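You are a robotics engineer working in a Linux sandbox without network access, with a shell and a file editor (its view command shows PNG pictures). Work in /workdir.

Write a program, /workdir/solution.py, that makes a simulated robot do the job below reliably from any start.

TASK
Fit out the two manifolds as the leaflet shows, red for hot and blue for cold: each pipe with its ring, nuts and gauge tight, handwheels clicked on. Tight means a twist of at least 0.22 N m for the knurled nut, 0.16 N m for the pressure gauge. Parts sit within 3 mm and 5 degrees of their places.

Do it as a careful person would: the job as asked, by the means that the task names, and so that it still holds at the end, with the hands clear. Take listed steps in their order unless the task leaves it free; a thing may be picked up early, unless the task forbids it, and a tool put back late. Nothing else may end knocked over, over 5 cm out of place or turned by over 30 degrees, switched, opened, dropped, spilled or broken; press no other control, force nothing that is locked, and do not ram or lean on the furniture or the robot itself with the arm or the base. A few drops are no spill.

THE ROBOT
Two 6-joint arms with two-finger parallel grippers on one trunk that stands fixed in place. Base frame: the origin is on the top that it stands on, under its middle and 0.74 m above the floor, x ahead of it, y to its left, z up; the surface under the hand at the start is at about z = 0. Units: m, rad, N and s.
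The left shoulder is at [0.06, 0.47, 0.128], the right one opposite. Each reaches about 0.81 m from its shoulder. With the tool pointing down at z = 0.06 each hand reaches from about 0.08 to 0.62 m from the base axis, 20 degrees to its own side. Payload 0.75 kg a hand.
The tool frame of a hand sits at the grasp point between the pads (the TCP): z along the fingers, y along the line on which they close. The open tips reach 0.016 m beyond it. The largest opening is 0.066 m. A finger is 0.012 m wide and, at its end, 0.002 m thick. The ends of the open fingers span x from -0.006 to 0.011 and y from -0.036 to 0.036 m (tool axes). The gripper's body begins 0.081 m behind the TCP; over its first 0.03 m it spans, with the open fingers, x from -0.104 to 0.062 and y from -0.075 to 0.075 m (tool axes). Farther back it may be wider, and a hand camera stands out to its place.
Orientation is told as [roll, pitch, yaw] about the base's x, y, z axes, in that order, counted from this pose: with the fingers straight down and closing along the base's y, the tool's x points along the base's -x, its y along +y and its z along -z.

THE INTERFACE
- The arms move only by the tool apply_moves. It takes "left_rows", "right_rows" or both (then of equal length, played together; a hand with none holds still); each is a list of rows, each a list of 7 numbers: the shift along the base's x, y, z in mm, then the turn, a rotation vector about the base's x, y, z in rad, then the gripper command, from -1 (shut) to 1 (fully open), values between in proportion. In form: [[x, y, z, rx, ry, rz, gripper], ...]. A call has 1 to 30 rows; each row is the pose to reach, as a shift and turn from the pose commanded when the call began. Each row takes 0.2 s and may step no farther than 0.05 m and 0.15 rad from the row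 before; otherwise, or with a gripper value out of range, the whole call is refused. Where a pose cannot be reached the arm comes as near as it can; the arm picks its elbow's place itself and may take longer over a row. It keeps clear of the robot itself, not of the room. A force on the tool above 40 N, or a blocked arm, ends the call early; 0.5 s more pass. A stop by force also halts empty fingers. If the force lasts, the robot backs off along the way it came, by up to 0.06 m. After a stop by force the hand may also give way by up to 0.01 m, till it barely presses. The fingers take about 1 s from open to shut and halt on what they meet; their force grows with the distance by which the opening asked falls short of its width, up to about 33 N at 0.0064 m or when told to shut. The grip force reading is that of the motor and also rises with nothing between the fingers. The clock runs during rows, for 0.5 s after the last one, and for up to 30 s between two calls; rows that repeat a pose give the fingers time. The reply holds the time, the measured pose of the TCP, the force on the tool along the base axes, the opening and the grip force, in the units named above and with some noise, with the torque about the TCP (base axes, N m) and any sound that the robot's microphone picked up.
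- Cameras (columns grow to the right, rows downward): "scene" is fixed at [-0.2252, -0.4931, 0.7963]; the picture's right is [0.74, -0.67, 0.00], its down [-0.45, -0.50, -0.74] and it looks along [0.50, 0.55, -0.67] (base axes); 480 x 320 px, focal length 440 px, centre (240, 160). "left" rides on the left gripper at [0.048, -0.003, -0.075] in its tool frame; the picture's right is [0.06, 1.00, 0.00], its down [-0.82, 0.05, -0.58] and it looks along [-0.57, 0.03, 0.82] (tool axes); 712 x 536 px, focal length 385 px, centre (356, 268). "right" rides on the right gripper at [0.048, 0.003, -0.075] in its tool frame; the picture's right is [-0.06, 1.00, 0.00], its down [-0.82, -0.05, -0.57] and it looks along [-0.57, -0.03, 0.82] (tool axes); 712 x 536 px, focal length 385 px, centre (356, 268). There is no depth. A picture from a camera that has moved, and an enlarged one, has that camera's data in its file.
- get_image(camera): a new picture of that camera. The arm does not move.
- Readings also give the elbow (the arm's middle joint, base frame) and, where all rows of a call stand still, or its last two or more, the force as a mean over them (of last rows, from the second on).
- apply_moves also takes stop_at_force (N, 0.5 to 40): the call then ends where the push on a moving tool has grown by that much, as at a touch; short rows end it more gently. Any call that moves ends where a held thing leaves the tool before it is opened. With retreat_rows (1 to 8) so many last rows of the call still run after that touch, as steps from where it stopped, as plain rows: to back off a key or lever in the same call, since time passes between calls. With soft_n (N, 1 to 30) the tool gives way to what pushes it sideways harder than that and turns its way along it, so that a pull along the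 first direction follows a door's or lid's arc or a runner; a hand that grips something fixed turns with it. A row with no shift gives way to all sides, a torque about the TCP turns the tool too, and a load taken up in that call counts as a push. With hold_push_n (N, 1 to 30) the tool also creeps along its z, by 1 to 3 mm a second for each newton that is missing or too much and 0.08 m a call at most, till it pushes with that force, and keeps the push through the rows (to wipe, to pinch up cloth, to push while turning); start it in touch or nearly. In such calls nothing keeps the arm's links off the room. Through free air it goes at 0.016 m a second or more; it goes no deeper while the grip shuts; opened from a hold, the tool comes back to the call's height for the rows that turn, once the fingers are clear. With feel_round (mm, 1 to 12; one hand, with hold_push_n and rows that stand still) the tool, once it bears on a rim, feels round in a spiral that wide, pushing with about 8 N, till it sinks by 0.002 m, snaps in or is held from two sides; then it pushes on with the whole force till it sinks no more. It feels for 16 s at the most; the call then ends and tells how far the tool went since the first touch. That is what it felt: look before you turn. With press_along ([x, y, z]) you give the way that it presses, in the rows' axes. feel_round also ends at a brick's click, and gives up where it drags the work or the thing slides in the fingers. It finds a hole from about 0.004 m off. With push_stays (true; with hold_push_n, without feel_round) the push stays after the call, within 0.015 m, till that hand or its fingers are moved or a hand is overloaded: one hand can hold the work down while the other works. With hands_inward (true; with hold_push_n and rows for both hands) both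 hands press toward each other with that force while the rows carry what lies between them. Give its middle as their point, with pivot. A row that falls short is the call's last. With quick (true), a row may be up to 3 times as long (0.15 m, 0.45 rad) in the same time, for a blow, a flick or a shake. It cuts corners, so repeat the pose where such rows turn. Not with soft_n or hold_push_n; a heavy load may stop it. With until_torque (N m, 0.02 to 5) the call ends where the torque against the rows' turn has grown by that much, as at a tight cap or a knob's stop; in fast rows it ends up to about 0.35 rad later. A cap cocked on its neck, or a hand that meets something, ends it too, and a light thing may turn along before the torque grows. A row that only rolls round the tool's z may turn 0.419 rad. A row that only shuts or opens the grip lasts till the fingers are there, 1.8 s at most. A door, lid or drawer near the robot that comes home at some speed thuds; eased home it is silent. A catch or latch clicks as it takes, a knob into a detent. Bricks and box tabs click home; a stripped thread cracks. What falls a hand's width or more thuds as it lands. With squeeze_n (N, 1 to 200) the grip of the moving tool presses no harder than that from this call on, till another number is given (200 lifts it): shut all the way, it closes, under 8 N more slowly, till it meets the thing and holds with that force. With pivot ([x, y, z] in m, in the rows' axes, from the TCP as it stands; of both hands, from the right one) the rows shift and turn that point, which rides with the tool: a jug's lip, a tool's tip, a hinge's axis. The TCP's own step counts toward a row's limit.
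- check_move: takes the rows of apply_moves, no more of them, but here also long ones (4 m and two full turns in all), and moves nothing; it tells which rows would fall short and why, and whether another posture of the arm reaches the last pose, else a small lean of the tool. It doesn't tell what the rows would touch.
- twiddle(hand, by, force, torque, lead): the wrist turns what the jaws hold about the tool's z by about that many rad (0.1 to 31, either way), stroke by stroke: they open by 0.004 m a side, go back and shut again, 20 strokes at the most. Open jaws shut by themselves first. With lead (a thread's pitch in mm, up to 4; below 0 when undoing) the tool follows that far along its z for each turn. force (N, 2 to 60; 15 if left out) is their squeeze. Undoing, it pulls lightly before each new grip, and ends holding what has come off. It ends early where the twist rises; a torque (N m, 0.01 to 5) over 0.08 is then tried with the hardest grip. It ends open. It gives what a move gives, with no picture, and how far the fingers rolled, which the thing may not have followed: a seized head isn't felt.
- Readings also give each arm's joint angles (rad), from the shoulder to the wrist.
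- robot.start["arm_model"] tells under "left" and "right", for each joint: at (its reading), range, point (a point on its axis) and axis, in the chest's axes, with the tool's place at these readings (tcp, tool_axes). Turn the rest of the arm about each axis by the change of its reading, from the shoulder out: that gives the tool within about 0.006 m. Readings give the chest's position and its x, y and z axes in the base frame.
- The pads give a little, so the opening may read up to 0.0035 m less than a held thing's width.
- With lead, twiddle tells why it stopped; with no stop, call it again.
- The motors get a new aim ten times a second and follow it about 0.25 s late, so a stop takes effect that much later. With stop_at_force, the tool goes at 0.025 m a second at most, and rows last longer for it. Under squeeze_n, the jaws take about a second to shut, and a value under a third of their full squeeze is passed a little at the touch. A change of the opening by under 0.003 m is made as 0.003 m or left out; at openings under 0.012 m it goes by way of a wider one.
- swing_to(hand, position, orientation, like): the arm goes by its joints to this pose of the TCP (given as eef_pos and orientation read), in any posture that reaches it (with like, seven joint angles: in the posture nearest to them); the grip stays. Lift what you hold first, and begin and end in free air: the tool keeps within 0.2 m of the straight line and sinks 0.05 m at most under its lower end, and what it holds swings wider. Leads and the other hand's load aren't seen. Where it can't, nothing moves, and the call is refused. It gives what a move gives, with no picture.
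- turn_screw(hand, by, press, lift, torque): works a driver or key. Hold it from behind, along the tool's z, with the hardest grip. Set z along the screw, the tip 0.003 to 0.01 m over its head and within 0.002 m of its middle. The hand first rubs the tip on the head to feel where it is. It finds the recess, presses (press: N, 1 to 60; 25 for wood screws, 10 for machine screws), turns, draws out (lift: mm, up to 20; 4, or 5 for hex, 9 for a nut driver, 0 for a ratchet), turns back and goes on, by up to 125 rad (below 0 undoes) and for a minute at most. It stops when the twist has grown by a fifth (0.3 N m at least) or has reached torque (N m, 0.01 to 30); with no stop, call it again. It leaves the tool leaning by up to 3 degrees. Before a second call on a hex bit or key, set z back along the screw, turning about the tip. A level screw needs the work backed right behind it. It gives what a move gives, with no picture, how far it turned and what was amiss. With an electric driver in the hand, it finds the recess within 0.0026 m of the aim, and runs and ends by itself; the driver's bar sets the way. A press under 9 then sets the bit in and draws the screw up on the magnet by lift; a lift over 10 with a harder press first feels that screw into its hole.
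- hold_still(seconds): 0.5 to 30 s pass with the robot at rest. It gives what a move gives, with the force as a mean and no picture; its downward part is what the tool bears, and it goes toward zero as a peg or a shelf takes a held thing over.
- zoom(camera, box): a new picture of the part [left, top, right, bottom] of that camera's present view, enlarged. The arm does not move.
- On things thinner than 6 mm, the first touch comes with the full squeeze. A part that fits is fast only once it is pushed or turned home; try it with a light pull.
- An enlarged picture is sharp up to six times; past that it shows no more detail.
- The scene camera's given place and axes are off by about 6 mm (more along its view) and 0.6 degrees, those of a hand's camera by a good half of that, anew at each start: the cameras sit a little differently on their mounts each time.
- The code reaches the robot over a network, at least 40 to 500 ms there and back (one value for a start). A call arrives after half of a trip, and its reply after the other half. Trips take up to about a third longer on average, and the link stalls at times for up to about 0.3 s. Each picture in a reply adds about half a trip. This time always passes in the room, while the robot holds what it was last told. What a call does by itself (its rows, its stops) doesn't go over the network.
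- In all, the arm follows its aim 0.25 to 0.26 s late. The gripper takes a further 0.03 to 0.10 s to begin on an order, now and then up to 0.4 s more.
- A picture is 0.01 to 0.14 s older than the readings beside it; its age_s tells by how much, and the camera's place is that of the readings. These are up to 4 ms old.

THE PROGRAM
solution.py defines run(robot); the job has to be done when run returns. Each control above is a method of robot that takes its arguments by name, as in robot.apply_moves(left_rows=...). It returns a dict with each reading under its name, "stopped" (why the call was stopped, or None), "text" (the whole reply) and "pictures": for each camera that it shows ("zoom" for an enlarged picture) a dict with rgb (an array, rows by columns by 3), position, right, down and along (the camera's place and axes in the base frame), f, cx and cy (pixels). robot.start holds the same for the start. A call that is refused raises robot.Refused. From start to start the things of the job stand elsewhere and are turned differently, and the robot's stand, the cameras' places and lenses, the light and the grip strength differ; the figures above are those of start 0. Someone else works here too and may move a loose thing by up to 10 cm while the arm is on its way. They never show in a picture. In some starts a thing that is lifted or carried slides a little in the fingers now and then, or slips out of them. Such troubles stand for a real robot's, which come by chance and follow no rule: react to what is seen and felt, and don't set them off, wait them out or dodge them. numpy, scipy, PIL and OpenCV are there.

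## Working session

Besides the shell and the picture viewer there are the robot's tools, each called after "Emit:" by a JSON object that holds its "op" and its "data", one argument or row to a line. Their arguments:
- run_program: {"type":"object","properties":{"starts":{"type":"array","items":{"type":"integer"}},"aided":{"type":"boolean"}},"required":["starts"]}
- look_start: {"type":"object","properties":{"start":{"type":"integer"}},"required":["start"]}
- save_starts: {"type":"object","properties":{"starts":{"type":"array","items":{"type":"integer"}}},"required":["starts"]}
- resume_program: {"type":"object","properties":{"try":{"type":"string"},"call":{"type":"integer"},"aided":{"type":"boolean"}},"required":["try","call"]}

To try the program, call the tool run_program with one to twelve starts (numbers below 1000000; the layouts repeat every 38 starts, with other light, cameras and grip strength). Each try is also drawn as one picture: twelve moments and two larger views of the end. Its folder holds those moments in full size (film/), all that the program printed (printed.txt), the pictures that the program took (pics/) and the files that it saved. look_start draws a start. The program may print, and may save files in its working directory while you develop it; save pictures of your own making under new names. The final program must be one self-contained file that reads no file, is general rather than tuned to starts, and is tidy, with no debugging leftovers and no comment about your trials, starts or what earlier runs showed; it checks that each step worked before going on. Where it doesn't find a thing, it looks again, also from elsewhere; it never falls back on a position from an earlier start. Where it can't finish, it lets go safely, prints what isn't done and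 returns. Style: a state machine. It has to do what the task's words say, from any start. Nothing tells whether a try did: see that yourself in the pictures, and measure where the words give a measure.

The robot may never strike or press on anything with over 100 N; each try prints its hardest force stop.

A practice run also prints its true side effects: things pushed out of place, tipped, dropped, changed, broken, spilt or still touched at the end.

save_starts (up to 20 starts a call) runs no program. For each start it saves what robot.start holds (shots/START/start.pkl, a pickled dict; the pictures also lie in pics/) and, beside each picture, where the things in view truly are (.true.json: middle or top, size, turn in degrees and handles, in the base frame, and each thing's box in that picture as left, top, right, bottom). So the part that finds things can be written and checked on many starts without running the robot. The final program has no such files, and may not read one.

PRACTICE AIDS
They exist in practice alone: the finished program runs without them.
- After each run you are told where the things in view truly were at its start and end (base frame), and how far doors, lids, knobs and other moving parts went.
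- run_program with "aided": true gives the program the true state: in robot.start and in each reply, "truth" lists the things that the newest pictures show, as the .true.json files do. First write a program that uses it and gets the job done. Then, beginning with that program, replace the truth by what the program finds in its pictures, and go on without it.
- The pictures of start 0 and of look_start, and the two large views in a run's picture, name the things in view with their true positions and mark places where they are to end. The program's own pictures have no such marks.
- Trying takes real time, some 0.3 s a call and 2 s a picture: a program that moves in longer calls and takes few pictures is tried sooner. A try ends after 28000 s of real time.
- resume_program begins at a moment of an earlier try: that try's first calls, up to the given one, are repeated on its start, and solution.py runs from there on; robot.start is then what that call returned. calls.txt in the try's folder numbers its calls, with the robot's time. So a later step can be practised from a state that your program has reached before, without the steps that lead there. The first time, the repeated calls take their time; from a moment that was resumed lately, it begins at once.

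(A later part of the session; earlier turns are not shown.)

```bash
cd /workdir && cat src/50_survey.py src/55_table.py dev/lib.py dev/survey0.py
```

```text
# ---------------------------------------------------------------- calibration

class Calibration:
    """Finds the plate's pose and both arms' errors from every sight of the plate so far."""
    UNEXPLAINED = np.diag([0.5 * MM] * 3 + [0.002] * 3) ** 2

    def __init__(self, arms):
        self.arms, self.sights, self.place = arms, [], None
        self.spread = np.r_[0.2, 0.2, 1, np.tile(Arm.ERROR_SPREAD, len(arms))]
        self.cover = np.diag(self.spread ** 2)

    @property
    def plate(self):
        return pose(about_z(self.place[2]), (*self.place[:2], 0))

    def predict(self, arm, q):
        """The tool's pose in the plate's frame, and how each of the unknowns nudges it."""
        tool, effects = arm.modelled(q)
        tool = inverse(self.plate) @ tool
        J = np.zeros((6, len(self.spread)))
        J[:, :3] = -lever(inverse(tool))[:, [0, 1, 5]] @ about_z(-self.place[2])
        first = 3 + 13 * self.arms.index(arm)
        J[:, first:first + 13] = effects
        return tool, J

    def solve(self):
        for _ in range(3):
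            values = np.r_[0, 0, 0, np.concatenate([arm.errors for arm in self.arms])]
            H, pull = np.diag(self.spread ** -2.0), -values / self.spread ** 2
            for arm, q, seen, certainty in self.sights:
                tool, J = self.predict(arm, q)
                miss = gap(tool, seen)
                weighed = J.T @ certainty / (1 + miss @ certainty @ miss / 40)
                H, pull = H + weighed @ J, pull + weighed @ miss
            self.cover = np.linalg.inv(H)
            step = self.cover @ pull
            self.place = self.place + step[:3]
            for k, arm in enumerate(self.arms):
                arm.errors = arm.errors + step[3 + 13 * k:16 + 13 * k]

    def doubt(self, arm, q):
        """The covariance of the tool's nudge against the plate."""
        J = self.predict(arm, q)[1]
        return J @ self.cover @ J.T + self.UNEXPLAINED

    def search(self, view):
        """Looks for the plate all over a picture."""
        match = ColourMatch(view)
        eye = eye_of(view)
        fits = []
        for T in match.anywhere(inverse(eye)):
            spread = np.diag([0.015, 0.015, 0.015, 0.08, 0.08, 0.08])
            fits.append(view.fit(MANIFOLDS, T, spread, (8, 8, 6, 6, 4, 4, 3, 2, 2), start=match.refine(T, spread)))
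        return max(fits, key=lambda fit: fit.found * fit.share)

    def track(self, view, rods):
        """Looks for the plate where it should be."""
        tool = self.predict(view.arm, view.q)[0]
        T = inverse(tool @ view.arm.camera.mount)
        spread = 2 * lever(tool) @ np.linalg.cholesky(self.doubt(view.arm, view.q))
        fit = view.fit(MANIFOLDS, T, spread, (10, 8, 6, 4, 3, 2, 2), rods)
        if 0 < fit.share < 0.6:
            start = ColourMatch(view).refine(T, spread)
            other = view.fit(MANIFOLDS, T, spread, (8, 8, 6, 6, 4, 4, 3, 2, 2), rods, start)
            fit = max(fit, other, key=lambda f: f.found * f.share)
        return fit

    def sight(self, view, rods=()):
        """Learns from the plate in a picture; 'rods' are what may hide it. Tells whether it was seen."""
        arm = view.arm
        fit = self.search(view) if self.place is None else self.track(view, rods)
        known = any(sight[0] is arm for sight in self.sights)
        if fit.share < 0.5 or fit.found < (50 if known else 150):
            return False
        loose = np.diag([0.01] * 3 + [0.05] * 3)
        fit = view.fit(MANIFOLDS, fit.T, loose, (2, 2, 1.5), rods)
        seen = inverse(arm.camera.mount @ fit.T)
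        if self.place is None:
            plate = eye_of(view) @ fit.T
            self.place = np.r_[plate[:2, 3], np.arctan2(plate[1, 0], plate[0, 0])]
        to_tool = lever(inverse(seen))
        cover = to_tool @ np.linalg.inv(fit.certainty / 3 + np.linalg.inv(4 * loose ** 2)) @ to_tool.T
        certainty = np.linalg.inv(cover + self.UNEXPLAINED)
        self.sights.append((arm, view.q, seen, certainty))
        self.solve()
        arm.slack = self.UNEXPLAINED @ certainty @ gap(self.predict(arm, view.q)[0], seen)
        arm.slack_at = view.q
        return True


# ---------------------------------------------------------------- the table and what stands on it

class Part:
    def __init__(self, kind, T, score=1.0):
        self.kind, self.T, self.score = kind, T, score

    @property
    def at(self):
        return self.T[:3, 3]

    @property
    def axis(self):
        return self.T[:3, 2]

    def rod(self):
        return self.at - self.kind.half * self.axis, self.at + self.kind.half * self.axis, self.kind.radius


def quality(view, eye, points):
    """How well a picture, were it taken from that pose, shows the points: best from near and from above."""
    seen = carry(inverse(eye), points)
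    distance = norm(seen)
    steepness = (eye[2, 3] - points[..., 2]) / distance
    return view.sees(view.pixel(seen)) * (seen[..., 2] > 0.04) * np.minimum(0.35 / distance, 1.5) * steepness ** 2


class Table:
    """Maps where bare wood was seen and which parts are where, and gives the heights that the hands must clear."""
    CELL, CORNER, SIZE = 0.003, np.array([-0.06, -0.72]), (290, 540)
    STEEPNESS, BLOCK_HEIGHT = 2.5, 0.03

    def __init__(self, calibration):
        self.calibration, self.loose, self.mounted = calibration, [], []
        self.cells = grid(*(self.CORNER[k] + self.CELL * np.arange(self.SIZE[k]) for k in (0, 1)), [0])
        self.seen, self.wood, self.warmth = np.zeros((3, len(self.cells)), np.float32)
        self.ground = np.zeros(self.SIZE, np.float32)

    def cell(self, points):
        return np.round((points[..., :2] - self.CORNER) / self.CELL).astype(int).clip(0, np.subtract(self.SIZE, 1))

    def on_plate(self, points, margin=0.0):
        return np.all(abs(carry(inverse(self.calibration.plate), points)[..., :2]) < np.add(PLATE_HALF, margin), -1)

    def rods(self, but=None):
        parts = [part.rod() for part in self.loose + self.mounted if part is not but]
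        return moved_rods(self.calibration.plate, MANIFOLDS.rods) + parts

    def map(self, views):
        """Whatever isn't seen to be bare wood may rise steeply. Wooden blocks show by their warmer colour."""
        for view in views:
            eye = eye_of(view)
            weight = quality(view, eye, self.cells)
            r, g, b = view.sample(cv2.blur(view.rgb, (3, 3)), view.pixel(carry(inverse(eye), self.cells + 0.008 * Z))).T
            total = r + g + b + 8
            brown, red = (r - b) / total, (r - g) / total
            wood = weight * ((brown > 0.05) & (brown < 0.27) & (red > 0.015) & (red < 0.62 * brown) & (total > 50))
            self.seen += weight
            if (wood > 0.3).sum() > 500:
                self.wood += wood
                self.warmth += wood * (brown + red - np.median((brown + red)[wood > 0.3]))
        known = self.on_plate(self.cells, 0.008) | (self.cells[:, 0] < 0.02)
        for arm in self.calibration.arms:
            known |= norm((self.cells - arm.shoulder)[:, :2]) < BASE_RADIUS + 0.03
        bare = (known | (self.wood > np.maximum(0.25 * self.seen, 0.08))).reshape(self.SIZE).astype(np.uint8)
        for part in self.loose:
            cv2.circle(bare, self.cell(part.at)[::-1].tolist(), int(part.kind.radius / self.CELL) + 3, 1, -1)
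        bare = cv2.morphologyEx(cv2.medianBlur(bare, 5), cv2.MORPH_OPEN, disc(2))
        _, regions, stats, _ = cv2.connectedComponentsWithStats(bare)
        bare &= stats[regions, cv2.CC_STAT_AREA] > 2000
        warm = (~known & (self.warmth > 0.055 * self.wood + 1e-3)).reshape(self.SIZE).astype(np.uint8)
        self.ground = np.maximum(self.STEEPNESS * self.CELL * cv2.distanceTransform(1 - bare, cv2.DIST_L2, 5),
                                 self.BLOCK_HEIGHT * cv2.morphologyEx(warm, cv2.MORPH_OPEN, disc(4)).astype(np.float32))

    def terrain(self, but=None, spare=None):
        """The obstacles, but for one part and for what stands within 2 cm of the place 'spare'."""
        heights = np.maximum(self.ground, PLATE_TOP * self.on_plate(self.cells).reshape(self.SIZE), dtype=np.float32)
        robot = [(arm.shoulder * (1, 1, 0), arm.shoulder * (1, 1, 0) + top * Z, radius) for arm in self.calibration.arms
                 for top, radius in ((0.027, BASE_RADIUS), (0.17, TURRET_RADIUS))] + [(0 * Z, Z, MAST_RADIUS)]
        for a, b, radius in self.rods(but) + robot:
            if spare is None or norm((a + b - 2 * spare)[:2]) > 0.04:
                stamp = np.zeros(self.SIZE, np.float32)
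                top = max(a[2], b[2]) + radius * norm(unit(b - a)[:2])
                cv2.line(stamp, self.cell(a)[::-1].tolist(), self.cell(b)[::-1].tolist(), top, round(2 * radius / self.CELL))
                heights = np.maximum(heights, stamp)
        return Terrain(self, heights)

    # -- finding parts

    def rate(self, views, kind, T, reach):
        """Tries shifts of a part along the table, and gives the one that most of its edges bear out."""
        rods = [rod for rod in self.rods() if norm(rod[0] + rod[1] - 2 * T[:3, 3]) > 0.04]
        rated = [(quality(view, view.eye, T[:3, 3]), view) for view in views]
        rated = sorted((item for item in rated if item[0] > 0.05), key=lambda item: -item[0])[:5]
        rated = [item for item in rated if not hidden(T[None, :3, 3], item[1].eye[:3, 3], rods)[0]]
        for step, count in ((reach / 5, 5), (reach / 15, 2)):
            shifts = grid(*[step * np.arange(-count, count + 1)] * 2, [0])
            shown, matched = np.full(len(shifts), 4.0), np.zeros(len(shifts))
            for weight, view in rated:
                counts = view.match(kind.shape, inverse(view.eye) @ T, shifts @ view.eye[:3, :3])
                shown, matched = shown + weight ** 2 * counts[0], matched + weight ** 2 * counts[1]
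            scores = matched / shown
            T = shifted(T, shifts[np.argmax(scores - 0.2 * norm(shifts))])
        return Part(kind, T, scores.max())

    def blobs(self, views, kind, height):
        """Where patches of the kind's colour and about its size are, if they are at that height."""
        places, end = [], np.pi * kind.radius ** 2
        for view in views:
            _, _, stats, middles = cv2.connectedComponentsWithStats(view.paint(kind.colour))
            rays = view.ray(middles) @ view.eye[:3, :3].T
            depths = (height - view.eye[2, 3]) / np.minimum(rays[:, 2], -1e-3)
            areas = stats[:, cv2.CC_STAT_AREA] * (depths / view.f) ** 2
            found = view.eye[:3, 3] + rays * depths[:, None]
            likely = (areas > 0.2 * end) & (areas < 2 * end + 8 * kind.radius * kind.half)
            for place in found[likely & (quality(view, view.eye, found) > 0.15)]:
                if self.ground[tuple(self.cell(place))] < 0.07 and all(norm(place - other) > 0.007 for other in places):
                    places.append(place)
        return places

    def spot(self, views, kind, rests):
        """All that may be a part of that kind lying in one of those ways, the likeliest first."""
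        found = []
        for angle, height in rests:
            for place in self.blobs(views, kind, height + kind.face * np.cos(angle)):
                if hidden(place[None] * (1, 1, 0), place + Z, self.rods())[0]:
                    continue
                for yaw in np.arange(0, 2 * np.pi, np.pi / 12) if np.sin(angle) > 0.1 else [0]:
                    axes = about_z(yaw) @ about_y(angle)
                    at = place - kind.face * axes[:, 2]
                    for floor in (0, PLATE_TOP) if self.on_plate(at, 0.01) else (0,):
                        found.append(self.rate(views, kind, pose(axes, at + floor * Z), 0.014))
        free = [part for part in found if not hidden(part.at[None], part.at + Z, self.rods())[0]]
        return sorted(free, key=lambda part: -part.score)


def disc(radius):
    return cv2.getStructuringElement(cv2.MORPH_ELLIPSE, (2 * radius + 1, 2 * radius + 1))


class Terrain:
    """Tells how far points stay clear of a height map, or how deep they are in it."""
    MARGINS = np.array([-3, -1, 0, 1, 2, 3, 5, 7, 10])

    def __init__(self, table, heights):
        self.table = table
        heights = np.where(heights > 0, heights, np.float32(-1))
        self.layers = np.array([(cv2.dilate if k > 0 else cv2.erode)(heights, disc(abs(k))) + k * table.CELL
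                                for k in self.MARGINS.tolist()])

    def clearance(self, points):
        """The least clearance, along the points' last axis but one."""
        i, j = np.moveaxis(self.table.cell(points), -1, 0)
        passed = (points[..., 2] > self.layers[:, i, j]).all(-1).sum(0)
        return np.r_[-6, self.MARGINS][passed] * self.table.CELL


import glob,pickle,sys,os,json,time
for _f in sorted(glob.glob('/workdir/src/[0-8]*.py')): exec(compile(open(_f).read(),_f,'exec'),globals())
np.set_printoptions(precision=2,suppress=True,linewidth=200)
def show(view,items=(),gamma=.7):
    im=(255*(view.rgb.clip(0,255)/255)**gamma).astype(np.uint8);im[view.free==0]//=2
    for shape,T,*rest in items:
        E=shape.edges(inverse(T)[:3,3],rest[0] if rest else ());Q,uv,n=view.project(T,E)
        for u in uv[view.sees(uv)]: cv2.circle(im,tuple(np.round(u*8).astype(int)),6,(0,255,0),-1,cv2.LINE_AA,3)
    return im
def sheet(ims,cols=2,name='a',scale=1):
    h=max(i.shape[0] for i in ims);w=max(i.shape[1] for i in ims)
    ims=[np.pad(i,((0,h-i.shape[0]),(0,w-i.shape[1]),(0,0))) for i in ims];ims+=[ims[0]*0]*(-len(ims)%cols)
    im=np.vstack([np.hstack(ims[i:i+cols]) for i in range(0,len(ims),cols)])
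    if scale!=1: im=cv2.resize(im,None,fx=scale,fy=scale,interpolation=cv2.INTER_AREA if scale<1 else cv2.INTER_CUBIC)
    cv2.imwrite(f'/workdir/v/{name}.png',im[...,::-1])
MD=np.array([1000]*3+[57.3]*3)
class Logged:
    """Dev wrapper: numbers the calls and streams them to log.pkl."""
    def __init__(s,robot,n=0):
        s.r=robot;s.n=n;s.start=robot.start;s.Refused=robot.Refused;s.f=open('log.pkl','wb');s.last=robot.start;s.truth=robot.start.get('truth');s.put('start',{},robot.start)
    def put(s,name,kw,rep):
        if isinstance(rep,dict) and rep.get('pictures'):
            rep={**rep,'pictures':{k:{**p,'rgb':cv2.imencode('.png',p['rgb'],[cv2.IMWRITE_PNG_COMPRESSION,1])[1]} for k,p in rep['pictures'].items()}}
        pickle.dump((s.n,name,kw,rep),s.f);s.f.flush()
    def __getattr__(s,name):
        def call(**kw):
            s.n+=1
            try: rep=getattr(s.r,name)(**kw)
            except s.Refused as e: s.put(name,kw,str(e));raise
            s.put(name,kw,rep)
            if 'time' in rep and 'left_eef_pos' in rep: s.last=rep
            if rep.get('truth'): s.truth=rep['truth']
            return rep
        return call
def readlog(path,pics=True):
    f=open(path if path.endswith('.pkl') else glob.glob(f'/workdir/runs/{path}*/log.pkl')[0],'rb')
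    while True:
        try: n,name,kw,rep=pickle.load(f)
        except EOFError: return
        if pics and isinstance(rep,dict):
            for p in (rep.get('pictures') or {}).values(): p['rgb']=cv2.imdecode(p['rgb'],1)
        yield n,name,kw,rep
class _P(pickle.Pickler):
    def persistent_id(s,o): return 'robot' if isinstance(o,(Logged,Replay)) else None
def save(obj,robot,tag=''):
    os.makedirs('states',exist_ok=True);_P(open(f'states/{robot.n:04d}.pkl','wb')).dump(obj);print(f'[saved {robot.n} {tag}]')
def load(run,n,robot):
    class U(pickle.Unpickler):
        def persistent_load(s,i): return robot
    return U(open(glob.glob(f'/workdir/runs/{run}*/states/{n:04d}.pkl')[0],'rb')).load()
class Replay:
    class Refused(Exception): pass
    def __init__(s,run,n=0):
        s.it=readlog(run);s.n,_,_,s.start=next(s.it);s.last=s.start
        while s.n<n: s.n,_,_,s.last=next(s.it)
    def __getattr__(s,name):
        def call(**kw):
            s.n,nm,k,rep=next(s.it);assert nm==name,(s.n,nm,name)
            if isinstance(rep,str): raise s.Refused(rep)
            if rep.get('truth'): s.truth=rep['truth']
            return rep
        return call
def down(p,yaw=0,tilt=0,toward=0): return pose(turn(-tilt*about_z(toward)@Y)@about_z(yaw)@DOWN,p)
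def travel(a,T,h=.2,**kw):
    now=a.tool();path=[];q=a.q
    if now[2,3]<h-.005: path+=a.straight(shifted(now,Z*(h-now[2,3])));q=path[-1]
    over=shifted(T,Z*max(0,h-T[2,3]));e=a.joints(over);n=int(abs((e-q)/[.09,.09,.1,.13,.13,.13]).max())+1
    path+=list(np.linspace(q,e,n+1)[1:])
    if T[2,3]<h: path+=a.straight(T,since=e)
    else: path+=[e]
    return a.follow(path,**kw)
def say(r,keys=('left_wrist_force','left_wrist_torque','left_grip_width','left_gripper_force')):
    t=r['text'];print('   |',' / '.join(l for l in t.split('\n') if not l.startswith(('left_','right_','chest','time','left joints','right joints','hardest','stops so')))[:600],[r[k] for k in keys],'t',r['time'])
from lib import *
def corner(a,q): return a.shoulder+.3*(about_z(q[0])@about_y(q[1]))[:,2]
def lookouts(a):
    s=1 if a.side=='left' else -1;out=[]
    for h,rho,tilt,roll in grid(np.radians([-75,-60,-45,-30,-15,0,15]),[.24,.32,.4,.47],[-.3,0,.3],[-2.6,-1.5,0,1.5,2.6]):
        if s<0 and h>-.2: continue
        R=about_z(s*h)@about_y(-tilt)@about_z(roll)@DOWN;T=pose(R,a.shoulder*(1,1,0)+about_z(s*h)@(rho,0,.28))
        if not a.reaches(T,.1): continue
        q=a.backward(T)
        if s*(corner(a,q)-a.shoulder)[1]>.1 or norm(carry(T,(0,0,-.1))[:2])<.2 or norm(T[:2,3])<.17: continue
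        out.append(q)
    return out
def quality(a,q,view,cells):
    E=a.tool(q)@a.camera.mount;p=carry(inverse(E),cells);d=norm(p)
    return view.sees(view.pixel(p))*(p[:,2]>.05)*np.clip(.4/d,0,1)*(E[2,3]/d)**2
def go(a,q):
    now=a.tool();path=[];q0=a.q
    n=int(abs((q-q0)/[.09,.09,.1,.13,.13,.13]).max())+1
    return a.follow(list(np.linspace(q0,q,n+1)[1:])+[q],rest=True)
def run(robot):
    robot=Logged(robot);arms=[Arm(robot,s) for s in ('left','right')];cal=Calibration(arms);L,Rt=arms
    def park(a):
        s=1 if a.side=='left' else -1;go(a,a.joints(down(a.shoulder*(1,1,0)+(.28,-s*.03,.3))))
    park(Rt);go(L,L.joints(down((.24,.2,.3))));v=L.look();print('first',cal.sight(v),cal.place)
    cells=grid(np.arange(0,.72,.02),np.arange(-.5,.8,.02),[0]);need=np.exp(-(norm(cells-cal.plate[:3,3])/.45)**4)
    need[np.all(abs(carry(inverse(cal.plate),cells)[:,:2])<PLATE_HALF,1)]*=1.5
    need*=1-.6*quality(L,v.q,v,cells)
    for a,count in ((L,7),(Rt,5)):
        if a is Rt: park(L);v=Rt.look()
        qs=lookouts(a);Q=np.array([quality(a,q,v,cells) for q in qs])
        for k in range(count):
            gain=Q@need*(1-.03*abs(np.array(qs)-a.q).sum(1));i=gain.argmax();r=go(a,qs[i]);v=a.look();ok=cal.sight(v)
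            print(a.side,robot.n,qs[i],round(gain[i]),ok,a.slack*MD,r['stopped']);need*=1-.6*Q[i]
    park(Rt);save((arms,cal),robot)
```

```bash
cd /workdir && cat dev/exp.py dev/data.py dev/spot1.py dev/pics.py dev/calls.py dev/crop.py dev/layouts.py; ls runs | tail -30; ls v | head -50; cat solution.py
```

```text
from lib import *
class Exp:
    def __init__(s,robot,arms,cal): s.robot,s.arms,s.cal=robot,arms,cal;s.a=arms[0]
    def tr(s,name,near):
        c=[t for t in s.robot.truth if t['name']==name]
        if not c: return None
        t=min(c,key=lambda t:norm(np.array(t['centre'])-near));return t['centre'],t['foot_top_z'],'yaw',t['yaw'],'tilt',t['tilt']
    def base(s,c,Yr=.315): return carry(s.cal.plate,np.array(c)-(.315,Yr-.225,0))
    def zoom(s,v,p,w):
        u=v.pixel(carry(inverse(eye_of(v)),p));x0=int(np.clip(u[0]-w*4/3,0,712-w*8/3));y0=int(np.clip(u[1]-w,0,536-2*w));s.robot.zoom(camera=s.a.side,box=[x0,y0,x0+int(w*8/3),y0+2*w])
    def pick(s,S,c,yaw,tipz,opening,x=.002,rough=False):
        """tipz: finger tips' height over the part's centre"""
        a=s.a;a.grip=2*opening/.066-1;R=about_z(yaw)@DOWN;off=-R@[x,0,.016]+tipz*Z
        travel(a,pose(R,c+off+.04*Z),.18,rest=True);v=a.look();s.cal.sight(v);E=eye_of(v);W=pose(at=c)
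        if not rough:
            f=v.fit(S,inverse(E)@pose(at=c),np.diag([.003,.003,.001,.005,.005,0]),(12,10,8,6,4,3,2,2));W=E@f.T;print('fit',f.share,f.found,gap(pose(at=c),W)*MD);W=pose(at=W[:3,3])
        G=pose(R,W[:3,3]+off);a.glide(shifted(G,.012*Z),.015);a.glide(G,.005);print('at',gap(G,a.tool())*MD)
        save(s,s.robot,'before grip');say(a.set_opening(0));H=inverse(a.tool())@W
        say(a.glide(shifted(a.tool(),.08*Z),rest=True));v=a.look();s.cal.sight(v);s.zoom(v,(a.tool()@H)[:3,3],120)
        if not rough:
            f=v.fit(S,inverse(a.camera.mount)@H,np.diag([.002,.002,.002,.03,.03,0]));H2=a.camera.mount@f.T;print('inhand',f.share,gap(H,H2)*MD,H2[:3,3]*1000,H2[:3,2]*57.3);H=H2
        s.H=H;s.S=S;save(s,s.robot,'held')
    def over(s,seat,yaw,half,h=.19):
        a=s.a;H=s.H;R=about_z(yaw)@DOWN;R=align(R@H[:3,2],Z)@R;s.tip=carry(H,-half*Z);s.R=R;p=carry(s.cal.plate,seat)
        travel(a,pose(R,p+.008*Z-R@s.tip),h,rest=True);v=a.look();print(s.cal.sight(v,moved_rods(inverse(s.cal.plate)@a.tool()@H,s.S.rods)),a.slack*MD)
        s.seat=carry(s.cal.plate,seat);s.T=pose(R,s.seat+.004*Z-R@s.tip);a.settle(s.T,s.tip);s.where();save(s,s.robot,'over')
    def where(s): print('tip',(carry(s.a.tool(),s.tip)-s.seat)*1000,'q5',round(s.a.q[5],2))
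    def roll(s,to,step=.39,**kw):
        a=s.a;n=int(abs(to-a.aim[5])/step)+1
        r=a.send([np.r_[a.aim[:5],x] for x in np.linspace(a.aim[5],to,n+1)[1:]],**kw);say(r);s.where();print('   lag',(a.q-a.aim)*1000);return r
from lib import *
import __main__
STARTS=[1,2,5,9,11,14,23,25,27,33,34,36]
def dataset(i):
    """re-run the calibration on the logged survey with the present code"""
    log=list(readlog(f'/workdir/runs/021_start{i}/log.pkl'))
    class R: start=log[0][3]
    arms=[Arm(R,s) for s in ('left','right')];cal=Calibration(arms);views=[];truth={};oks=''
    for n,name,kw,rep in log:
        for t in rep.get('truth',[]): truth[(t['name'],tuple(t['centre']))]=t
        if name=='get_image':
            a=arms[kw['camera']=='right'];v=View(rep['pictures'][a.side],a.camera.balance);a.camera.mask_fingers(v,.0659);v.arm=a;v.q=a.backward(a.camera.read_tool(v));v.n=n;views.append(v)
            oks+='.x'[not cal.sight(v)]
    Yr=[t['centre'][1] for t in truth.values() if t['name']=='pipe stub'][0];W=cal.plate@pose(at=(-.315,.225-Yr,0))
    for a in arms: a.slack=a.slack*0;a.robot=None
    from layouts import KIND
    parts=[(KIND[t['name']],carry(W,t['centre']),t['tilt']) for t in truth.values() if t['name'] in KIND]
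    print(i,oks,cal.place*(1000,1000,57.3))
    for v in views: v.rgb=v.rgb.astype(np.float16)
    pickle.dump((arms,cal,views,parts),open(f'/workdir/v/ds{i}.pkl','wb'))
def getset(i):
    d=pickle.load(open(f'/workdir/v/ds{i}.pkl','rb'))
    for v in d[2]: v.rgb=v.rgb.astype(np.float32);v.labels=label(v.rgb)
    return d
def painted(v):
    im=(v.rgb.clip(0,255)*.5).astype(np.uint8)
    for c,col in ((DARK,(0,0,0)),(GREY,(150,150,150)),(GOLD,(255,255,0)),(COPPER,(255,130,0)),(RED,(255,0,0)),(BLUE,(0,80,255))): im[v.paint(c)>0]=col
    im[v.paint(GREY)&v.paint(LIGHT)>0]=255
    return im
if __name__=='__main__':
    for i in STARTS: dataset(i)
from data import *
ims=[];res={}
for i in STARTS:
    arms,cal,views,parts=getset(i);t=Table(cal);t0=time.time()
    for v in views: v.eye=eye_of(v)
    t.map(views);t1=time.time();found=[]
    for kind in STOCK:
        c=t.spot(views,kind,kind.rests[:1 if kind is not GAUGE or i not in (23,) else 2]);tr=[p for p in parts if p[0] in kind.name]
        keep=[]
        for p in c:
            if all(norm(p.at-o.at)>.015 for o in keep): keep.append(p)
        good=[p for p in keep if min(norm(p.at-x[1]) for x in tr)<.008][:STOCK[kind]];bad=[p for p in keep if p not in good]
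        r=res.setdefault(kind.name.split()[-1],([],[],[]));r[0].extend((round(p.score,2),i) for p in good);r[0].extend([(0,i)]*(STOCK[kind]-len(good)));r[1].extend((round(p.score,2),i,p.at.round(2).tolist()) for p in bad[:2]);r[2].extend(min(norm(p.at-x[1]) for x in tr) for p in good);found+=good
    t.loose=found;t.map([]);t2=time.time();ter=t.terrain();print(i,'map %.1f spot %.1f terrain %.2f'%(t1-t0,t2-t1,time.time()-t2),end='; ')
    h=ter.layers[2];ims.append(cv2.applyColorMap((np.sqrt(h.clip(0,.3)/.3)*255).astype(np.uint8),cv2.COLORMAP_JET)[::-1,::-1,::-1][:,:440])
print()
for k,(g,b,e) in res.items(): print(k,'true',[(float(a),b) for a,b in sorted(g)[:6]],'med',np.median([x[0] for x in g]),'\n   false',[(float(x[0]),*x[1:]) for x in sorted(b)[-4:]],'err',np.percentile(e,[50,100])*1000)
sheet(ims,4,scale=.9)
from lib import *
run=sys.argv[1];want=[int(x) for x in sys.argv[2:] if x.isdigit()];opt=dict(x.split('=') for x in sys.argv[2:] if '=' in x)
ims=[];ns=[]
for n,name,kw,rep in readlog(run):
    if name in ('zoom','get_image') and (not want or n in want) and not isinstance(rep,str):
        im=(255*(list(rep['pictures'].values())[0]['rgb']/255)**.7).astype(np.uint8)[:int(opt.get('h',999))];im=im.copy();cv2.putText(im,str(n),(5,25),0,.8,(255,255,0),2);ims.append(im);ns.append(n)
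print(ns);sheet(ims,int(opt.get('c',2)),scale=float(opt.get('s',1)))
from lib import *
run=sys.argv[1];lo,hi=(int(sys.argv[2]),int(sys.argv[3])) if len(sys.argv)>3 else (0,9999);only='stops' in sys.argv
for n,name,kw,r in readlog(run,False):
    if not lo<=n<=hi or name=='start': continue
    if isinstance(r,str): print(n,name,'REFUSED',r[:200]);continue
    side='right' if 'right_rows' in kw or kw.get('hand')=='right' or kw.get('camera')=='right' else 'left'
    if name in('get_image','zoom'):
        if not only: print(n,name)
        continue
    t=' / '.join(l for l in r['text'].split('\n') if not l.startswith(('left_','right_','chest','time','left joints','right joints','hardest','stops so')))
    if only and not t: continue
    rows=kw.get(side+'_rows');o={k:v for k,v in kw.items() if 'rows' not in k}
    print(n,name[:5],side[0],len(rows) if rows else '',np.round(rows[-1],1) if rows else '',o or '',np.array(r[side+'_eef_pos'])*1000,'F',r[side+'_wrist_force'],'w',r[side+'_grip_width'],'t',r['time'],t[:400])
from data import *
def crops(i,kindname,kind,idx=0,n=4,half=50):
    arms,cal,views,parts=getset(i);k,c,tl=[p for p in parts if p[0]==kindname][idx];print(i,c,tl)
    for v in views: v.eye=eye_of(v)
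    out=[]
    for v in sorted(views,key=lambda v:-quality(v,v.eye,c))[:n]:
        T=inverse(v.eye)@pose(at=c);u=v.pixel(T[:3,3]);m=v.match(kind.shape,T,np.zeros((1,3)));
        for im in (show(v,[(kind.shape,T)]),painted(v)):
            out.append(cv2.resize(cv2.getRectSubPix(im,(2*half,2*half),tuple(u.tolist())),(190,190),interpolation=cv2.INTER_CUBIC))
        cv2.putText(out[-1],f'{quality(v,v.eye,c):.2f} {m[1][0]}/{m[0][0]}',(2,15),0,.5,(0,255,0),1)
    return out
if __name__=='__main__':
    d=getset(27)[3];j=[k for k,p in enumerate([p for p in d if p[0]=='ring']) if abs(p[1][0]-.321)<.01][0]
    sheet(crops(14,'gauge',GAUGE)+crops(34,'gauge',GAUGE)+crops(11,'gauge',GAUGE)+crops(27,'ring',RING,j)+crops(33,'nut',NUT,0),8)
import json,glob,numpy as np
KIND={'pipe stub':'pipe','copper ring':'ring','knurled nut':'nut','valve handwheel':'wheel','pressure gauge':'gauge'}
def things(i):
    out={}
    for f in glob.glob(f'/workdir/shots/{i}/pics/*.true.json'):
        for t in json.load(open(f))['things']: out[(t['name'],tuple(t['centre']))]=t
    return list(out.values())
if __name__=='__main__':
    import cv2
    im=np.full((1000,1500,3),255,np.uint8);S=1100
    def px(x,y): return int(900-y*S),int(900-x*S)
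    rows=[]
    for i in range(38):
        T=things(i);Yr=[t['centre'][1] for t in T if t['name']=='pipe stub'];Yr=Yr[0] if Yr else None
        for t in T:
            k=KIND.get(t['name'])
            if k and k!='pipe' and Yr:
                x,y,z=t['centre'];rows.append((i,k,x,y,y-Yr,np.hypot(x-.06,y-.47),np.hypot(x-.06,y+.47),np.hypot(x,y)))
                cv2.circle(im,px(x,y-Yr+.315),int(t['size'][0]/2*S),dict(ring=(0,100,200),nut=(90,90,90),wheel=(0,0,255),gauge=(0,160,0))[k],1)
    cv2.rectangle(im,px(.22,-.07),px(.41,.25),(0,0,0));cv2.rectangle(im,px(.23,.29),px(.48,.34),(0,0,0));cv2.rectangle(im,px(.46,-.195),px(.51,-.145),(0,0,0))
    for d in (0,.05,.1,.15): cv2.circle(im,px(.06,.47-d),110,(200,200,0));cv2.circle(im,px(0,-d),44,(200,200,0))
    cv2.imwrite('/workdir/v/a.png',im[120:,200:])
    f=lambda r:f'{r[0]}{r[1]}({r[2]},{r[3]})'
    print('near left',[(f(r),round(r[5],2)) for r in sorted(rows,key=lambda r:r[5])[:22]])
    print('near post',[(f(r),round(r[7],2)) for r in sorted(rows,key=lambda r:r[7])[:8]])
    print('far both',[(f(r),round(r[5],2),round(r[6],2)) for r in sorted(rows,key=lambda r:-min(r[5],r[6]))[:16]])
    print('near right',[(f(r),round(r[6],2)) for r in sorted(rows,key=lambda r:r[6])[:5]])
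    print(len(rows),'left-far',sum(r[5]>.56 for r in rows))
006_start0
007_start0
008_start0
008_start5
009_start0
009_start5
010_start0
010_start2
011_start0
012_start0
013_start0
014_start0
015_start0
016_start0
017_start0
018_start0
019_start0
020_start0
021_start1
021_start11
021_start14
021_start2
021_start23
021_start25
021_start27
021_start33
021_start34
021_start36
021_start5
021_start9
a.png
b.png
ds1.pkl
ds11.pkl
ds14.pkl
ds2.pkl
ds23.pkl
ds25.pkl
ds27.pkl
ds33.pkl
ds34.pkl
ds36.pkl
ds5.pkl
ds9.pkl
m0.png
m1.png
import sys;sys.path.insert(0,'/workdir/dev')
from survey0 import run
```

View /workdir/start0/pics/000_scene.png

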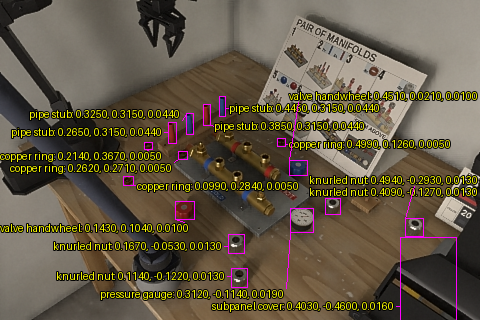

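```bash
cd /workdir/dev && python3 layouts.py; cat /workdir/runs/021_start1/printed.txt | head -40; ls /workdir/runs/021_start1 /workdir/shots/0 /workdir/shots/0/pics
```

```text
near left [('34ring(0.184,0.469)', np.float64(0.12)), ('29ring(0.188,0.475)', np.float64(0.13)), ('11ring(0.136,0.366)', np.float64(0.13)), ('32ring(0.14,0.362)', np.float64(0.13)), ('23ring(0.185,0.533)', np.float64(0.14)), ('25ring(0.191,0.419)', np.float64(0.14)), ('13ring(0.191,0.41)', np.float64(0.14)), ('18ring(0.084,0.319)', np.float64(0.15)), ('24ring(0.189,0.379)', np.float64(0.16)), ('19ring(0.124,0.323)', np.float64(0.16)), ('4ring(0.229,0.458)', np.float64(0.17)), ('27ring(0.138,0.319)', np.float64(0.17)), ('23ring(0.191,0.58)', np.float64(0.17)), ('35ring(0.101,0.302)', np.float64(0.17)), ('28ring(0.232,0.448)', np.float64(0.17)), ('3ring(0.234,0.425)', np.float64(0.18)), ('33ring(0.16,0.319)', np.float64(0.18)), ('31ring(0.19,0.34)', np.float64(0.18)), ('0ring(0.214,0.367)', np.float64(0.19)), ('11ring(0.149,0.307)', np.float64(0.19)), ('14ring(0.125,0.294)', np.float64(0.19)), ('2ring(0.247,0.501)', np.float64(0.19))]
near post [('33nut(0.068,0.055)', np.float64(0.09)), ('20nut(0.08,0.048)', np.float64(0.09)), ('5nut(0.095,-0.035)', np.float64(0.1)), ('36nut(0.051,-0.093)', np.float64(0.11)), ('18nut(0.099,-0.047)', np.float64(0.11)), ('2wheel(0.113,-0.008)', np.float64(0.11)), ('16nut(0.113,0.034)', np.float64(0.12)), ('5wheel(0.065,0.102)', np.float64(0.12))]
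far both [('25wheel(0.584,0.024)', np.float64(0.69), np.float64(0.72)), ('23wheel(0.597,-0.043)', np.float64(0.74), np.float64(0.69)), ('27nut(0.577,-0.072)', np.float64(0.75), np.float64(0.65)), ('5nut(0.577,-0.082)', np.float64(0.76), np.float64(0.65)), ('19nut(0.496,-0.001)', np.float64(0.64), np.float64(0.64)), ('8wheel(0.506,0.025)', np.float64(0.63), np.float64(0.67)), ('26ring(0.48,0.003)', np.float64(0.63), np.float64(0.63)), ('31gauge(0.496,0.019)', np.float64(0.63), np.float64(0.66)), ('1gauge(0.504,-0.028)', np.float64(0.67), np.float64(0.63)), ('14wheel(0.589,-0.144)', np.float64(0.81), np.float64(0.62)), ('11gauge(0.469,0.003)', np.float64(0.62), np.float64(0.63)), ('14wheel(0.488,0.023)', np.float64(0.62), np.float64(0.65)), ('20wheel(0.585,-0.144)', np.float64(0.81), np.float64(0.62)), ('24nut(0.467,0.005)', np.float64(0.62), np.float64(0.63)), ('33nut(0.487,0.028)', np.float64(0.61), np.float64(0.66)), ('3ring(0.486,0.03)', np.float64(0.61), np.float64(0.66))]
near right [('3wheel(0.161,-0.272)', np.float64(0.22)), ('37wheel(0.16,-0.248)', np.float64(0.24)), ('6nut(0.154,-0.236)', np.float64(0.25)), ('22nut(0.069,-0.21)', np.float64(0.26)), ('3nut(0.235,-0.276)', np.float64(0.26))]
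396 left-far 187
first True [ 0.31  0.09 -0.01]
left 5 [-1.05  0.08  1.33  0.    2.03 -0.  ] 299 True [ 0.06  0.06  0.05  0.01  0.02 -0.05] None
left 7 [-1.05  0.16  1.19  0.    1.79  0.  ] 208 True [ 0.31  0.1  -0.09 -0.01  0.07  0.01] None
left 9 [-1.31 -0.19  1.64  0.    1.99 -0.  ] 155 True [ 0.14 -0.02  0.2   0.05  0.07 -0.01] None
left 11 [-1.05  0.48  0.7   0.    1.96  0.  ] 124 True [ 0.06 -0.04  0.   -0.02  0.02 -0.01] None
left 13 [-0.26  0.48  0.7   0.    1.96  1.5 ] 111 True [-0.03  0.04  0.1  -0.05  0.11 -0.  ] None
left 15 [ 0.   -0.38  1.78  0.    1.74  1.5 ] 96 True [-0.01  0.04  0.2  -0.05  0.1   0.03] None
left 17 [-0.52  0.2   1.17 -0.    1.47  1.5 ] 72 True [-0.25 -0.1   0.26  0.03  0.01 -0.02] None
right 21 [ 0.79 -0.19  1.64 -0.    1.99 -0.  ] 105 False [0. 0. 0. 0. 0. 0.] None
right 23 [ 1.31 -0.19  1.64 -0.    1.99  0.  ] 68 True [-0.02  0.02 -0.02  0.01  0.   -0.  ] None
right 25 [ 0.52  0.2   1.17  0.    1.47 -2.6 ] 52 False [-0.02  0.02 -0.02  0.01  0.   -0.  ] None
right 27 [ 0.26  0.2   1.17 -0.    1.47 -2.6 ] 40 False [-0.02  0.02 -0.02  0.01  0.   -0.  ] None
right 29 [ 1.31 -0.12  1.53  0.    1.73  0.  ] 31 True [-0.03  0.07 -0.03 -0.    0.01 -0.03] None
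[saved 30 ]
/workdir/runs/021_start1:
calls.txt
film
film.png
log.pkl
pics
printed.txt
solution.py
states

/workdir/shots/0:
pics
start.pkl

/workdir/shots/0/pics:
000_left.json
000_left.png
000_left.true.json
000_right.json
000_right.png
000_right.true.json
000_scene.json
000_scene.png
000_scene.true.json
```

View /workdir/v/a.png

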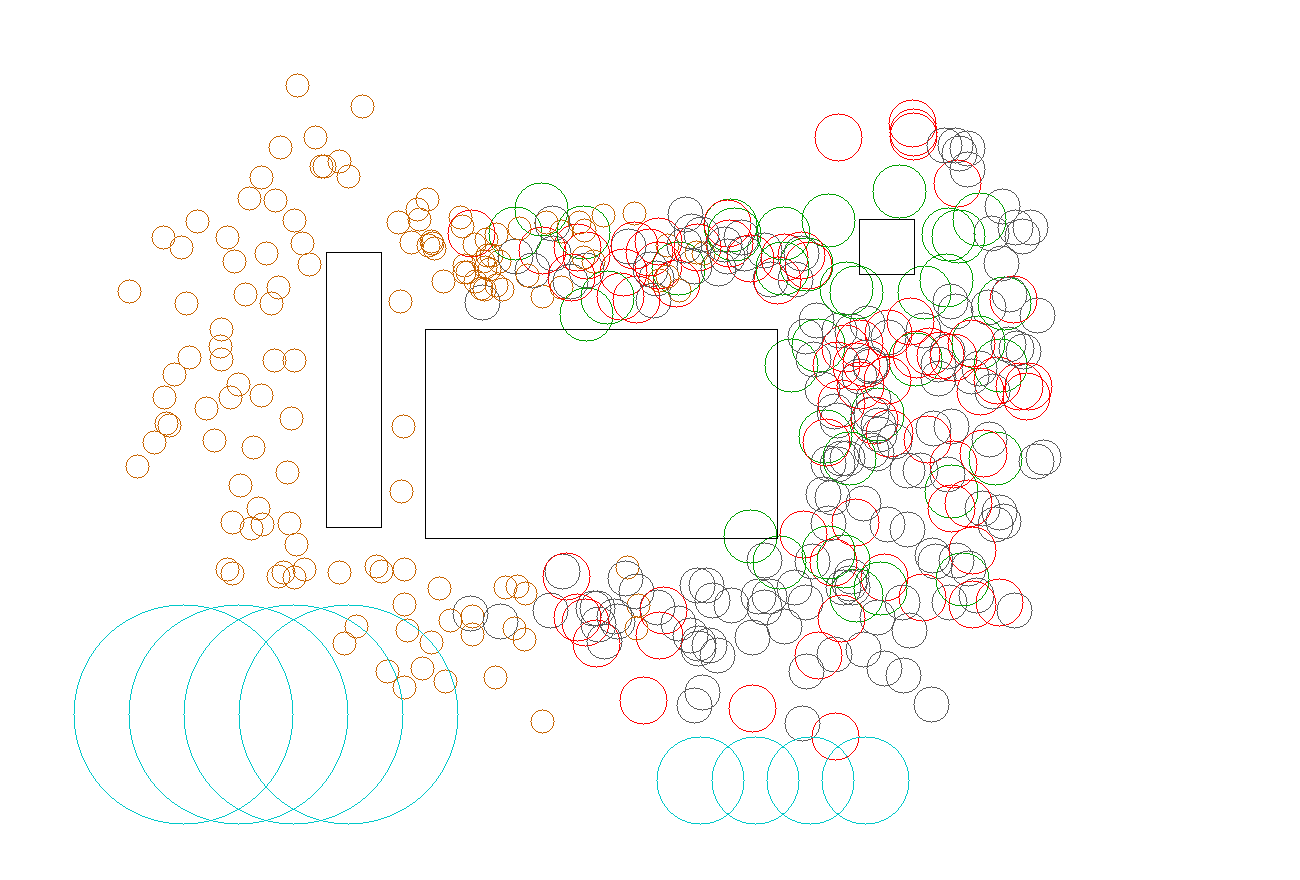

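```bash
cd /workdir/runs && for r in 016 017 018 019 020; do echo "=== $r"; cat ${r}_start0/solution.py | cut -c1-260 | head -40; done
```

```text
=== 016
import sys;sys.path.insert(0,'/workdir/dev')
from exp import *
def run(robot):
    robot=Logged(robot,118);e=load('014_start0',118,robot);a=e.a;cal=e.cal;near=(.361,.12,.1);S=nut_shape()
    for k in range(4):
        a.set_opening(.041);a.send([np.r_[a.aim[:5],-2.8]])
        T=a.tool();T=pose(align(T[:3,2],-Z)@T[:3,:3],carry(cal.plate,(.046,.03,.091-.001*k)));a.glide(T);a.settle(T);print(gap(T,a.tool())*MD)
        say(a.set_opening(0));save(e,robot,'gripped')
        r=e.roll(2.8,until_torque=.2);a.look();print(e.tr('knurled nut',near))
        if r['stopped']: break
    save(e,robot,'stopped')
    say(robot.hold_still(seconds=.5))
    for k in range(16):
        r=a.send([a.aim+[0,0,0,0,0,.03]]);print(r['left_wrist_torque'],r['left_joint angles'][6],r['left_grip_width'],r['stopped'],[l for l in r['text'].split('\n') if 'sound' in l or 'heard' in l])
        if k%4==3: a.look();print(e.tr('knurled nut',near))
    a.set_opening(.041);a.glide(shifted(a.tool(),.08*Z),rest=True);a.look();print(e.tr('knurled nut',near),e.tr('pipe stub',near))
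=== 017
import sys;sys.path.insert(0,'/workdir/dev')
from exp import *
def run(robot):
    robot=Logged(robot,126);e=load('016_start0',126,robot);a=e.a;cal=e.cal;near=(.361,.12,.1);S=nut_shape()
    a.set_opening(.041);say(a.set_opening(0,squeeze_n=12))
    r=e.roll(2.8,.3,until_torque=.12);a.lose_aim();a.look();print(e.tr('knurled nut',near))
    a.set_opening(.043)
    T=pose(about_z(0.5)@DOWN,carry(cal.plate,(.046,.03,.089)));T=T@pose(at=(-.0035,0,0));a.glide(shifted(T,.012*Z));a.glide(T);a.settle(T);print(gap(T,a.tool())*MD)
    say(a.set_opening(0,squeeze_n=200));a.look();print(e.tr('knurled nut',near))
    save(e,robot,'regripped')
    for k in range(24):
        r=a.send([a.aim+[0,0,0,0,0,.02]]);a.look();print(r['left_wrist_torque'][2],round((a.aim-a.q)[5]*1000),round(a.q[5],3),r['left_grip_width'],r['stopped'],[l for l in r['text'].split('\n') if 'sound' in l or 'heard' in l],gap(T,a.tool())[:3]*1000,e.tr('kn
    a.set_opening(.041);a.glide(shifted(a.tool(),.08*Z),rest=True);a.look();print(e.tr('knurled nut',near),e.tr('pipe stub',near))
    save(e,robot,'done')
=== 018
import sys;sys.path.insert(0,'/workdir/dev')
from exp import *
def run(robot):
    robot=Logged(robot,22);arms,cal,_=load('010_start0',22,robot);e=Exp(robot,arms,cal);a=e.a;near=(.361,.19,.1)
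    a.glide(shifted(a.tool(),.03*Z))
    e.pick(wheel_shape(RED),e.base((.143,.104,.0095)),-1.2,-.004,.062,.003)
    e.over((.046,.1,.094),0,.0095,.16)
    for dz in (-.003,-.007,-.011,-.015,-.02,-.025,-.03,-.035):
        say(a.glide(shifted(e.T,(dz-.004)*Z),.008));e.where();a.look();print(e.tr('valve handwheel',near))
    a.set_opening(.056);a.glide(shifted(a.tool(),.05*Z),rest=True);a.look();print(e.tr('valve handwheel',near))
    save(e,robot,'wheel on')
    c=e.base((.312,-.114,.019));h=np.arctan2(c[1]-.47,c[0]-.06);a.grip=1
    for tilt,dz in ((.9,.04),(.5,.06)):
        travel(a,down(c+dz*Z-.02*about_z(h)@X,h,tilt,h),.17,rest=True);v=a.look();cal.sight(v);e.zoom(v,c,110)
    save(e,robot,'gauge seen')
=== 019
import sys;sys.path.insert(0,'/workdir/dev')
from exp import *
def run(robot):
    robot=Logged(robot,59);e=load('018_start0',59,robot);a=e.a;cal=e.cal;S=gauge_shape();near=(.3,0,.05)
    c=e.base((.312,-.114,.019));h=np.arctan2(c[1]-.47,c[0]-.06);a.grip=1
    v=a.look();E=eye_of(v);f=v.fit(S,inverse(E)@pose(at=c),np.diag([.004,.004,.002,.005,.005,0]),(16,12,10,8,6,4,3,2,2));W=E@f.T;print('fit',f.share,f.found,gap(pose(at=c),W)*MD)
    W=pose(at=W[:3,3]);R=down(c,h,.45,h)[:3,:3];G=pose(R,W[:3,3]+.006*Z-R@[.003,0,.011])
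    a.glide(shifted(G,-.03*R[:,2]));v=a.look();a.glide(G,.008);print('at',gap(G,a.tool())*MD);say(a.set_opening(0));H=inverse(a.tool())@W
    say(a.glide(shifted(a.tool(),.07*Z),rest=True));v=a.look();e.zoom(v,(a.tool()@H)[:3,3],160)
    f=v.fit(S,inverse(a.camera.mount)@H,np.diag([.002,.002,.002,.03,.03,0]));H2=a.camera.mount@f.T;print('inhand',f.share,gap(H,H2)*MD);H=H2;e.H=H;save(e,robot,'tilted held')
    p=e.base((.143,.104,.019));h2=np.arctan2(p[1]-.47,p[0]-.06);R=down(p,h2,.45,h2)[:3,:3];R=align(R@H[:3,2],Z)@R;G=pose(R,p-R@H[:3,3])
    travel(a,shifted(G,.012*Z),.15,rest=True);cal.sight(a.look());print(e.tr('pressure gauge',near))
    for dz in (.004,0,-.002):
        say(a.glide(shifted(G,dz*Z),.004));a.look();print(gap(G,a.tool())*MD,e.tr('pressure gauge',near))
    a.set_opening(.066);a.glide(shifted(a.tool(),-.04*R[:,2]));a.look();t=e.tr('pressure gauge',near);print(t)
    e.pick(S,e.base(t[0]),-1.2,.0,.066,.003)
    e.over((-.046,-.115,.0784),-1.2,.019,.14)
    for dz in (0,-.003,-.006,-.009):
        say(a.glide(shifted(e.T,(dz-.004)*Z),.004));e.where();a.look();print(e.tr('pressure gauge',near))
        save(e,robot)
=== 020
import sys;sys.path.insert(0,'/workdir/dev')
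from exp import *
def run(robot):
    robot=Logged(robot,93);e=load('019_start0',93,robot);a=e.a;cal=e.cal;near=(.3,0,.05)
    def truth(): a.look();print('   T',e.tr('pressure gauge',near))
    a.set_opening(.066);R=lambda yaw:about_z(yaw)@DOWN
    def at(q5,z,x=0):
        q=a.joints(pose(R(-1.2),e.seat+Z*z));q[5]=q5;return q
    z=.092-.0784+.016+.002
    for k in range(6):
        a.set_opening(.066)
        a.follow([at(a.q[5],z)]);e.roll(-2.8);a.follow([at(-2.8,z)]);print('off',(a.tool()[:3,3]-e.seat)*1000)
        say(a.set_opening(0,squeeze_n=12))
        r=e.roll(2.8,.39,until_torque=.1);truth();save(e,robot)
        if r['stopped']: break
        z-=.0015
```

```bash
cd /workdir/runs && cut -c1-230 018_start0/printed.txt | head -70
```

```text
fit 1.0 32 [-1.33  0.9  -0.26  0.   -0.    0.  ]
at [ 0.23  0.53 -0.55  0.05 -0.02  0.06]
[saved 27 before grip]
   |  [[2.3, -4.8, 8.3], [0.39, 0.26, 0.0], 0.0412, 32.1] t 55.0
   |  [[-0.7, 4.2, -7.0], [-0.29, -0.05, 0.01], 0.0412, 32.0] t 57.2
inhand 1.0 [ 0.2   0.61  0.44 -0.09 -0.02  0.  ] [ 2.81  0.   10.76] [  0.09   0.3  -57.3 ]
[saved 31 held]
True [-0.63 -0.15 -0.94  0.05 -0.11 -0.13]
tip [0.29 0.01 3.82] q5 -0.68
[saved 34 over]
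   |  [[2.2, -1.8, 5.8], [0.21, 0.24, 0.01], 0.0412, 32.5] t 66.6
tip [ 0.39 -0.32 -2.42] q5 -0.67
([0.36, 0.19, 0.102], [0.092, 0.111], 'yaw', 165.0, 'tilt', 0)
   |  [[1.5, -1.0, 6.4], [0.23, 0.17, -0.01], 0.0412, 32.6] t 68.2
tip [ 0.35 -0.07 -6.75] q5 -0.67
([0.361, 0.19, 0.097], [0.088, 0.107], 'yaw', 164.0, 'tilt', 0)
   |  [[2.3, -2.3, 5.6], [0.26, 0.21, 0.0], 0.0412, 32.7] t 69.8
tip [  0.44  -0.03 -10.66] q5 -0.67
([0.361, 0.19, 0.093], [0.084, 0.103], 'yaw', 164.0, 'tilt', 0)
   |  [[3.7, -2.9, 9.3], [0.31, 0.28, -0.03], 0.0412, 32.4] t 71.4
tip [  0.42  -0.04 -13.47] q5 -0.68
([0.361, 0.19, 0.091], [0.081, 0.1], 'yaw', 164.0, 'tilt', 0)
   |  [[4.7, -4.3, 18.4], [0.42, 0.42, -0.03], 0.0412, 32.3] t 73.0
tip [  0.93  -0.63 -13.7 ] q5 -0.67
([0.361, 0.19, 0.09], [0.081, 0.1], 'yaw', 164.0, 'tilt', 0)
   |  [[0.4, 0.3, 25.4], [0.49, 0.53, -0.01], 0.0412, 32.2] t 74.8
tip [  1.7  -0.6 -14.2] q5 -0.67
([0.361, 0.19, 0.09], [0.08, 0.1], 'yaw', 163.0, 'tilt', 1)
   | heard: snap [[-3.3, 4.4, 30.6], [0.7, 0.41, 0.04], 0.0407, 30.1] t 76.6
tip [  2.53  -0.44 -17.94] q5 -0.68
([0.361, 0.19, 0.09], [0.08, 0.099], 'yaw', 162.0, 'tilt', 1)
   |  [[-8.2, 11.0, 26.9], [1.96, 0.44, -0.02], 0.0395, 25.9] t 78.6
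tip [  4.09  -0.87 -29.  ] q5 -0.68
([0.361, 0.19, 0.09], [0.08, 0.099], 'yaw', 158.0, 'tilt', 0)
([0.361, 0.19, 0.09], [0.08, 0.099], 'yaw', 158.0, 'tilt', 0)
[saved 53 wheel on]
[saved 59 gauge seen]
```

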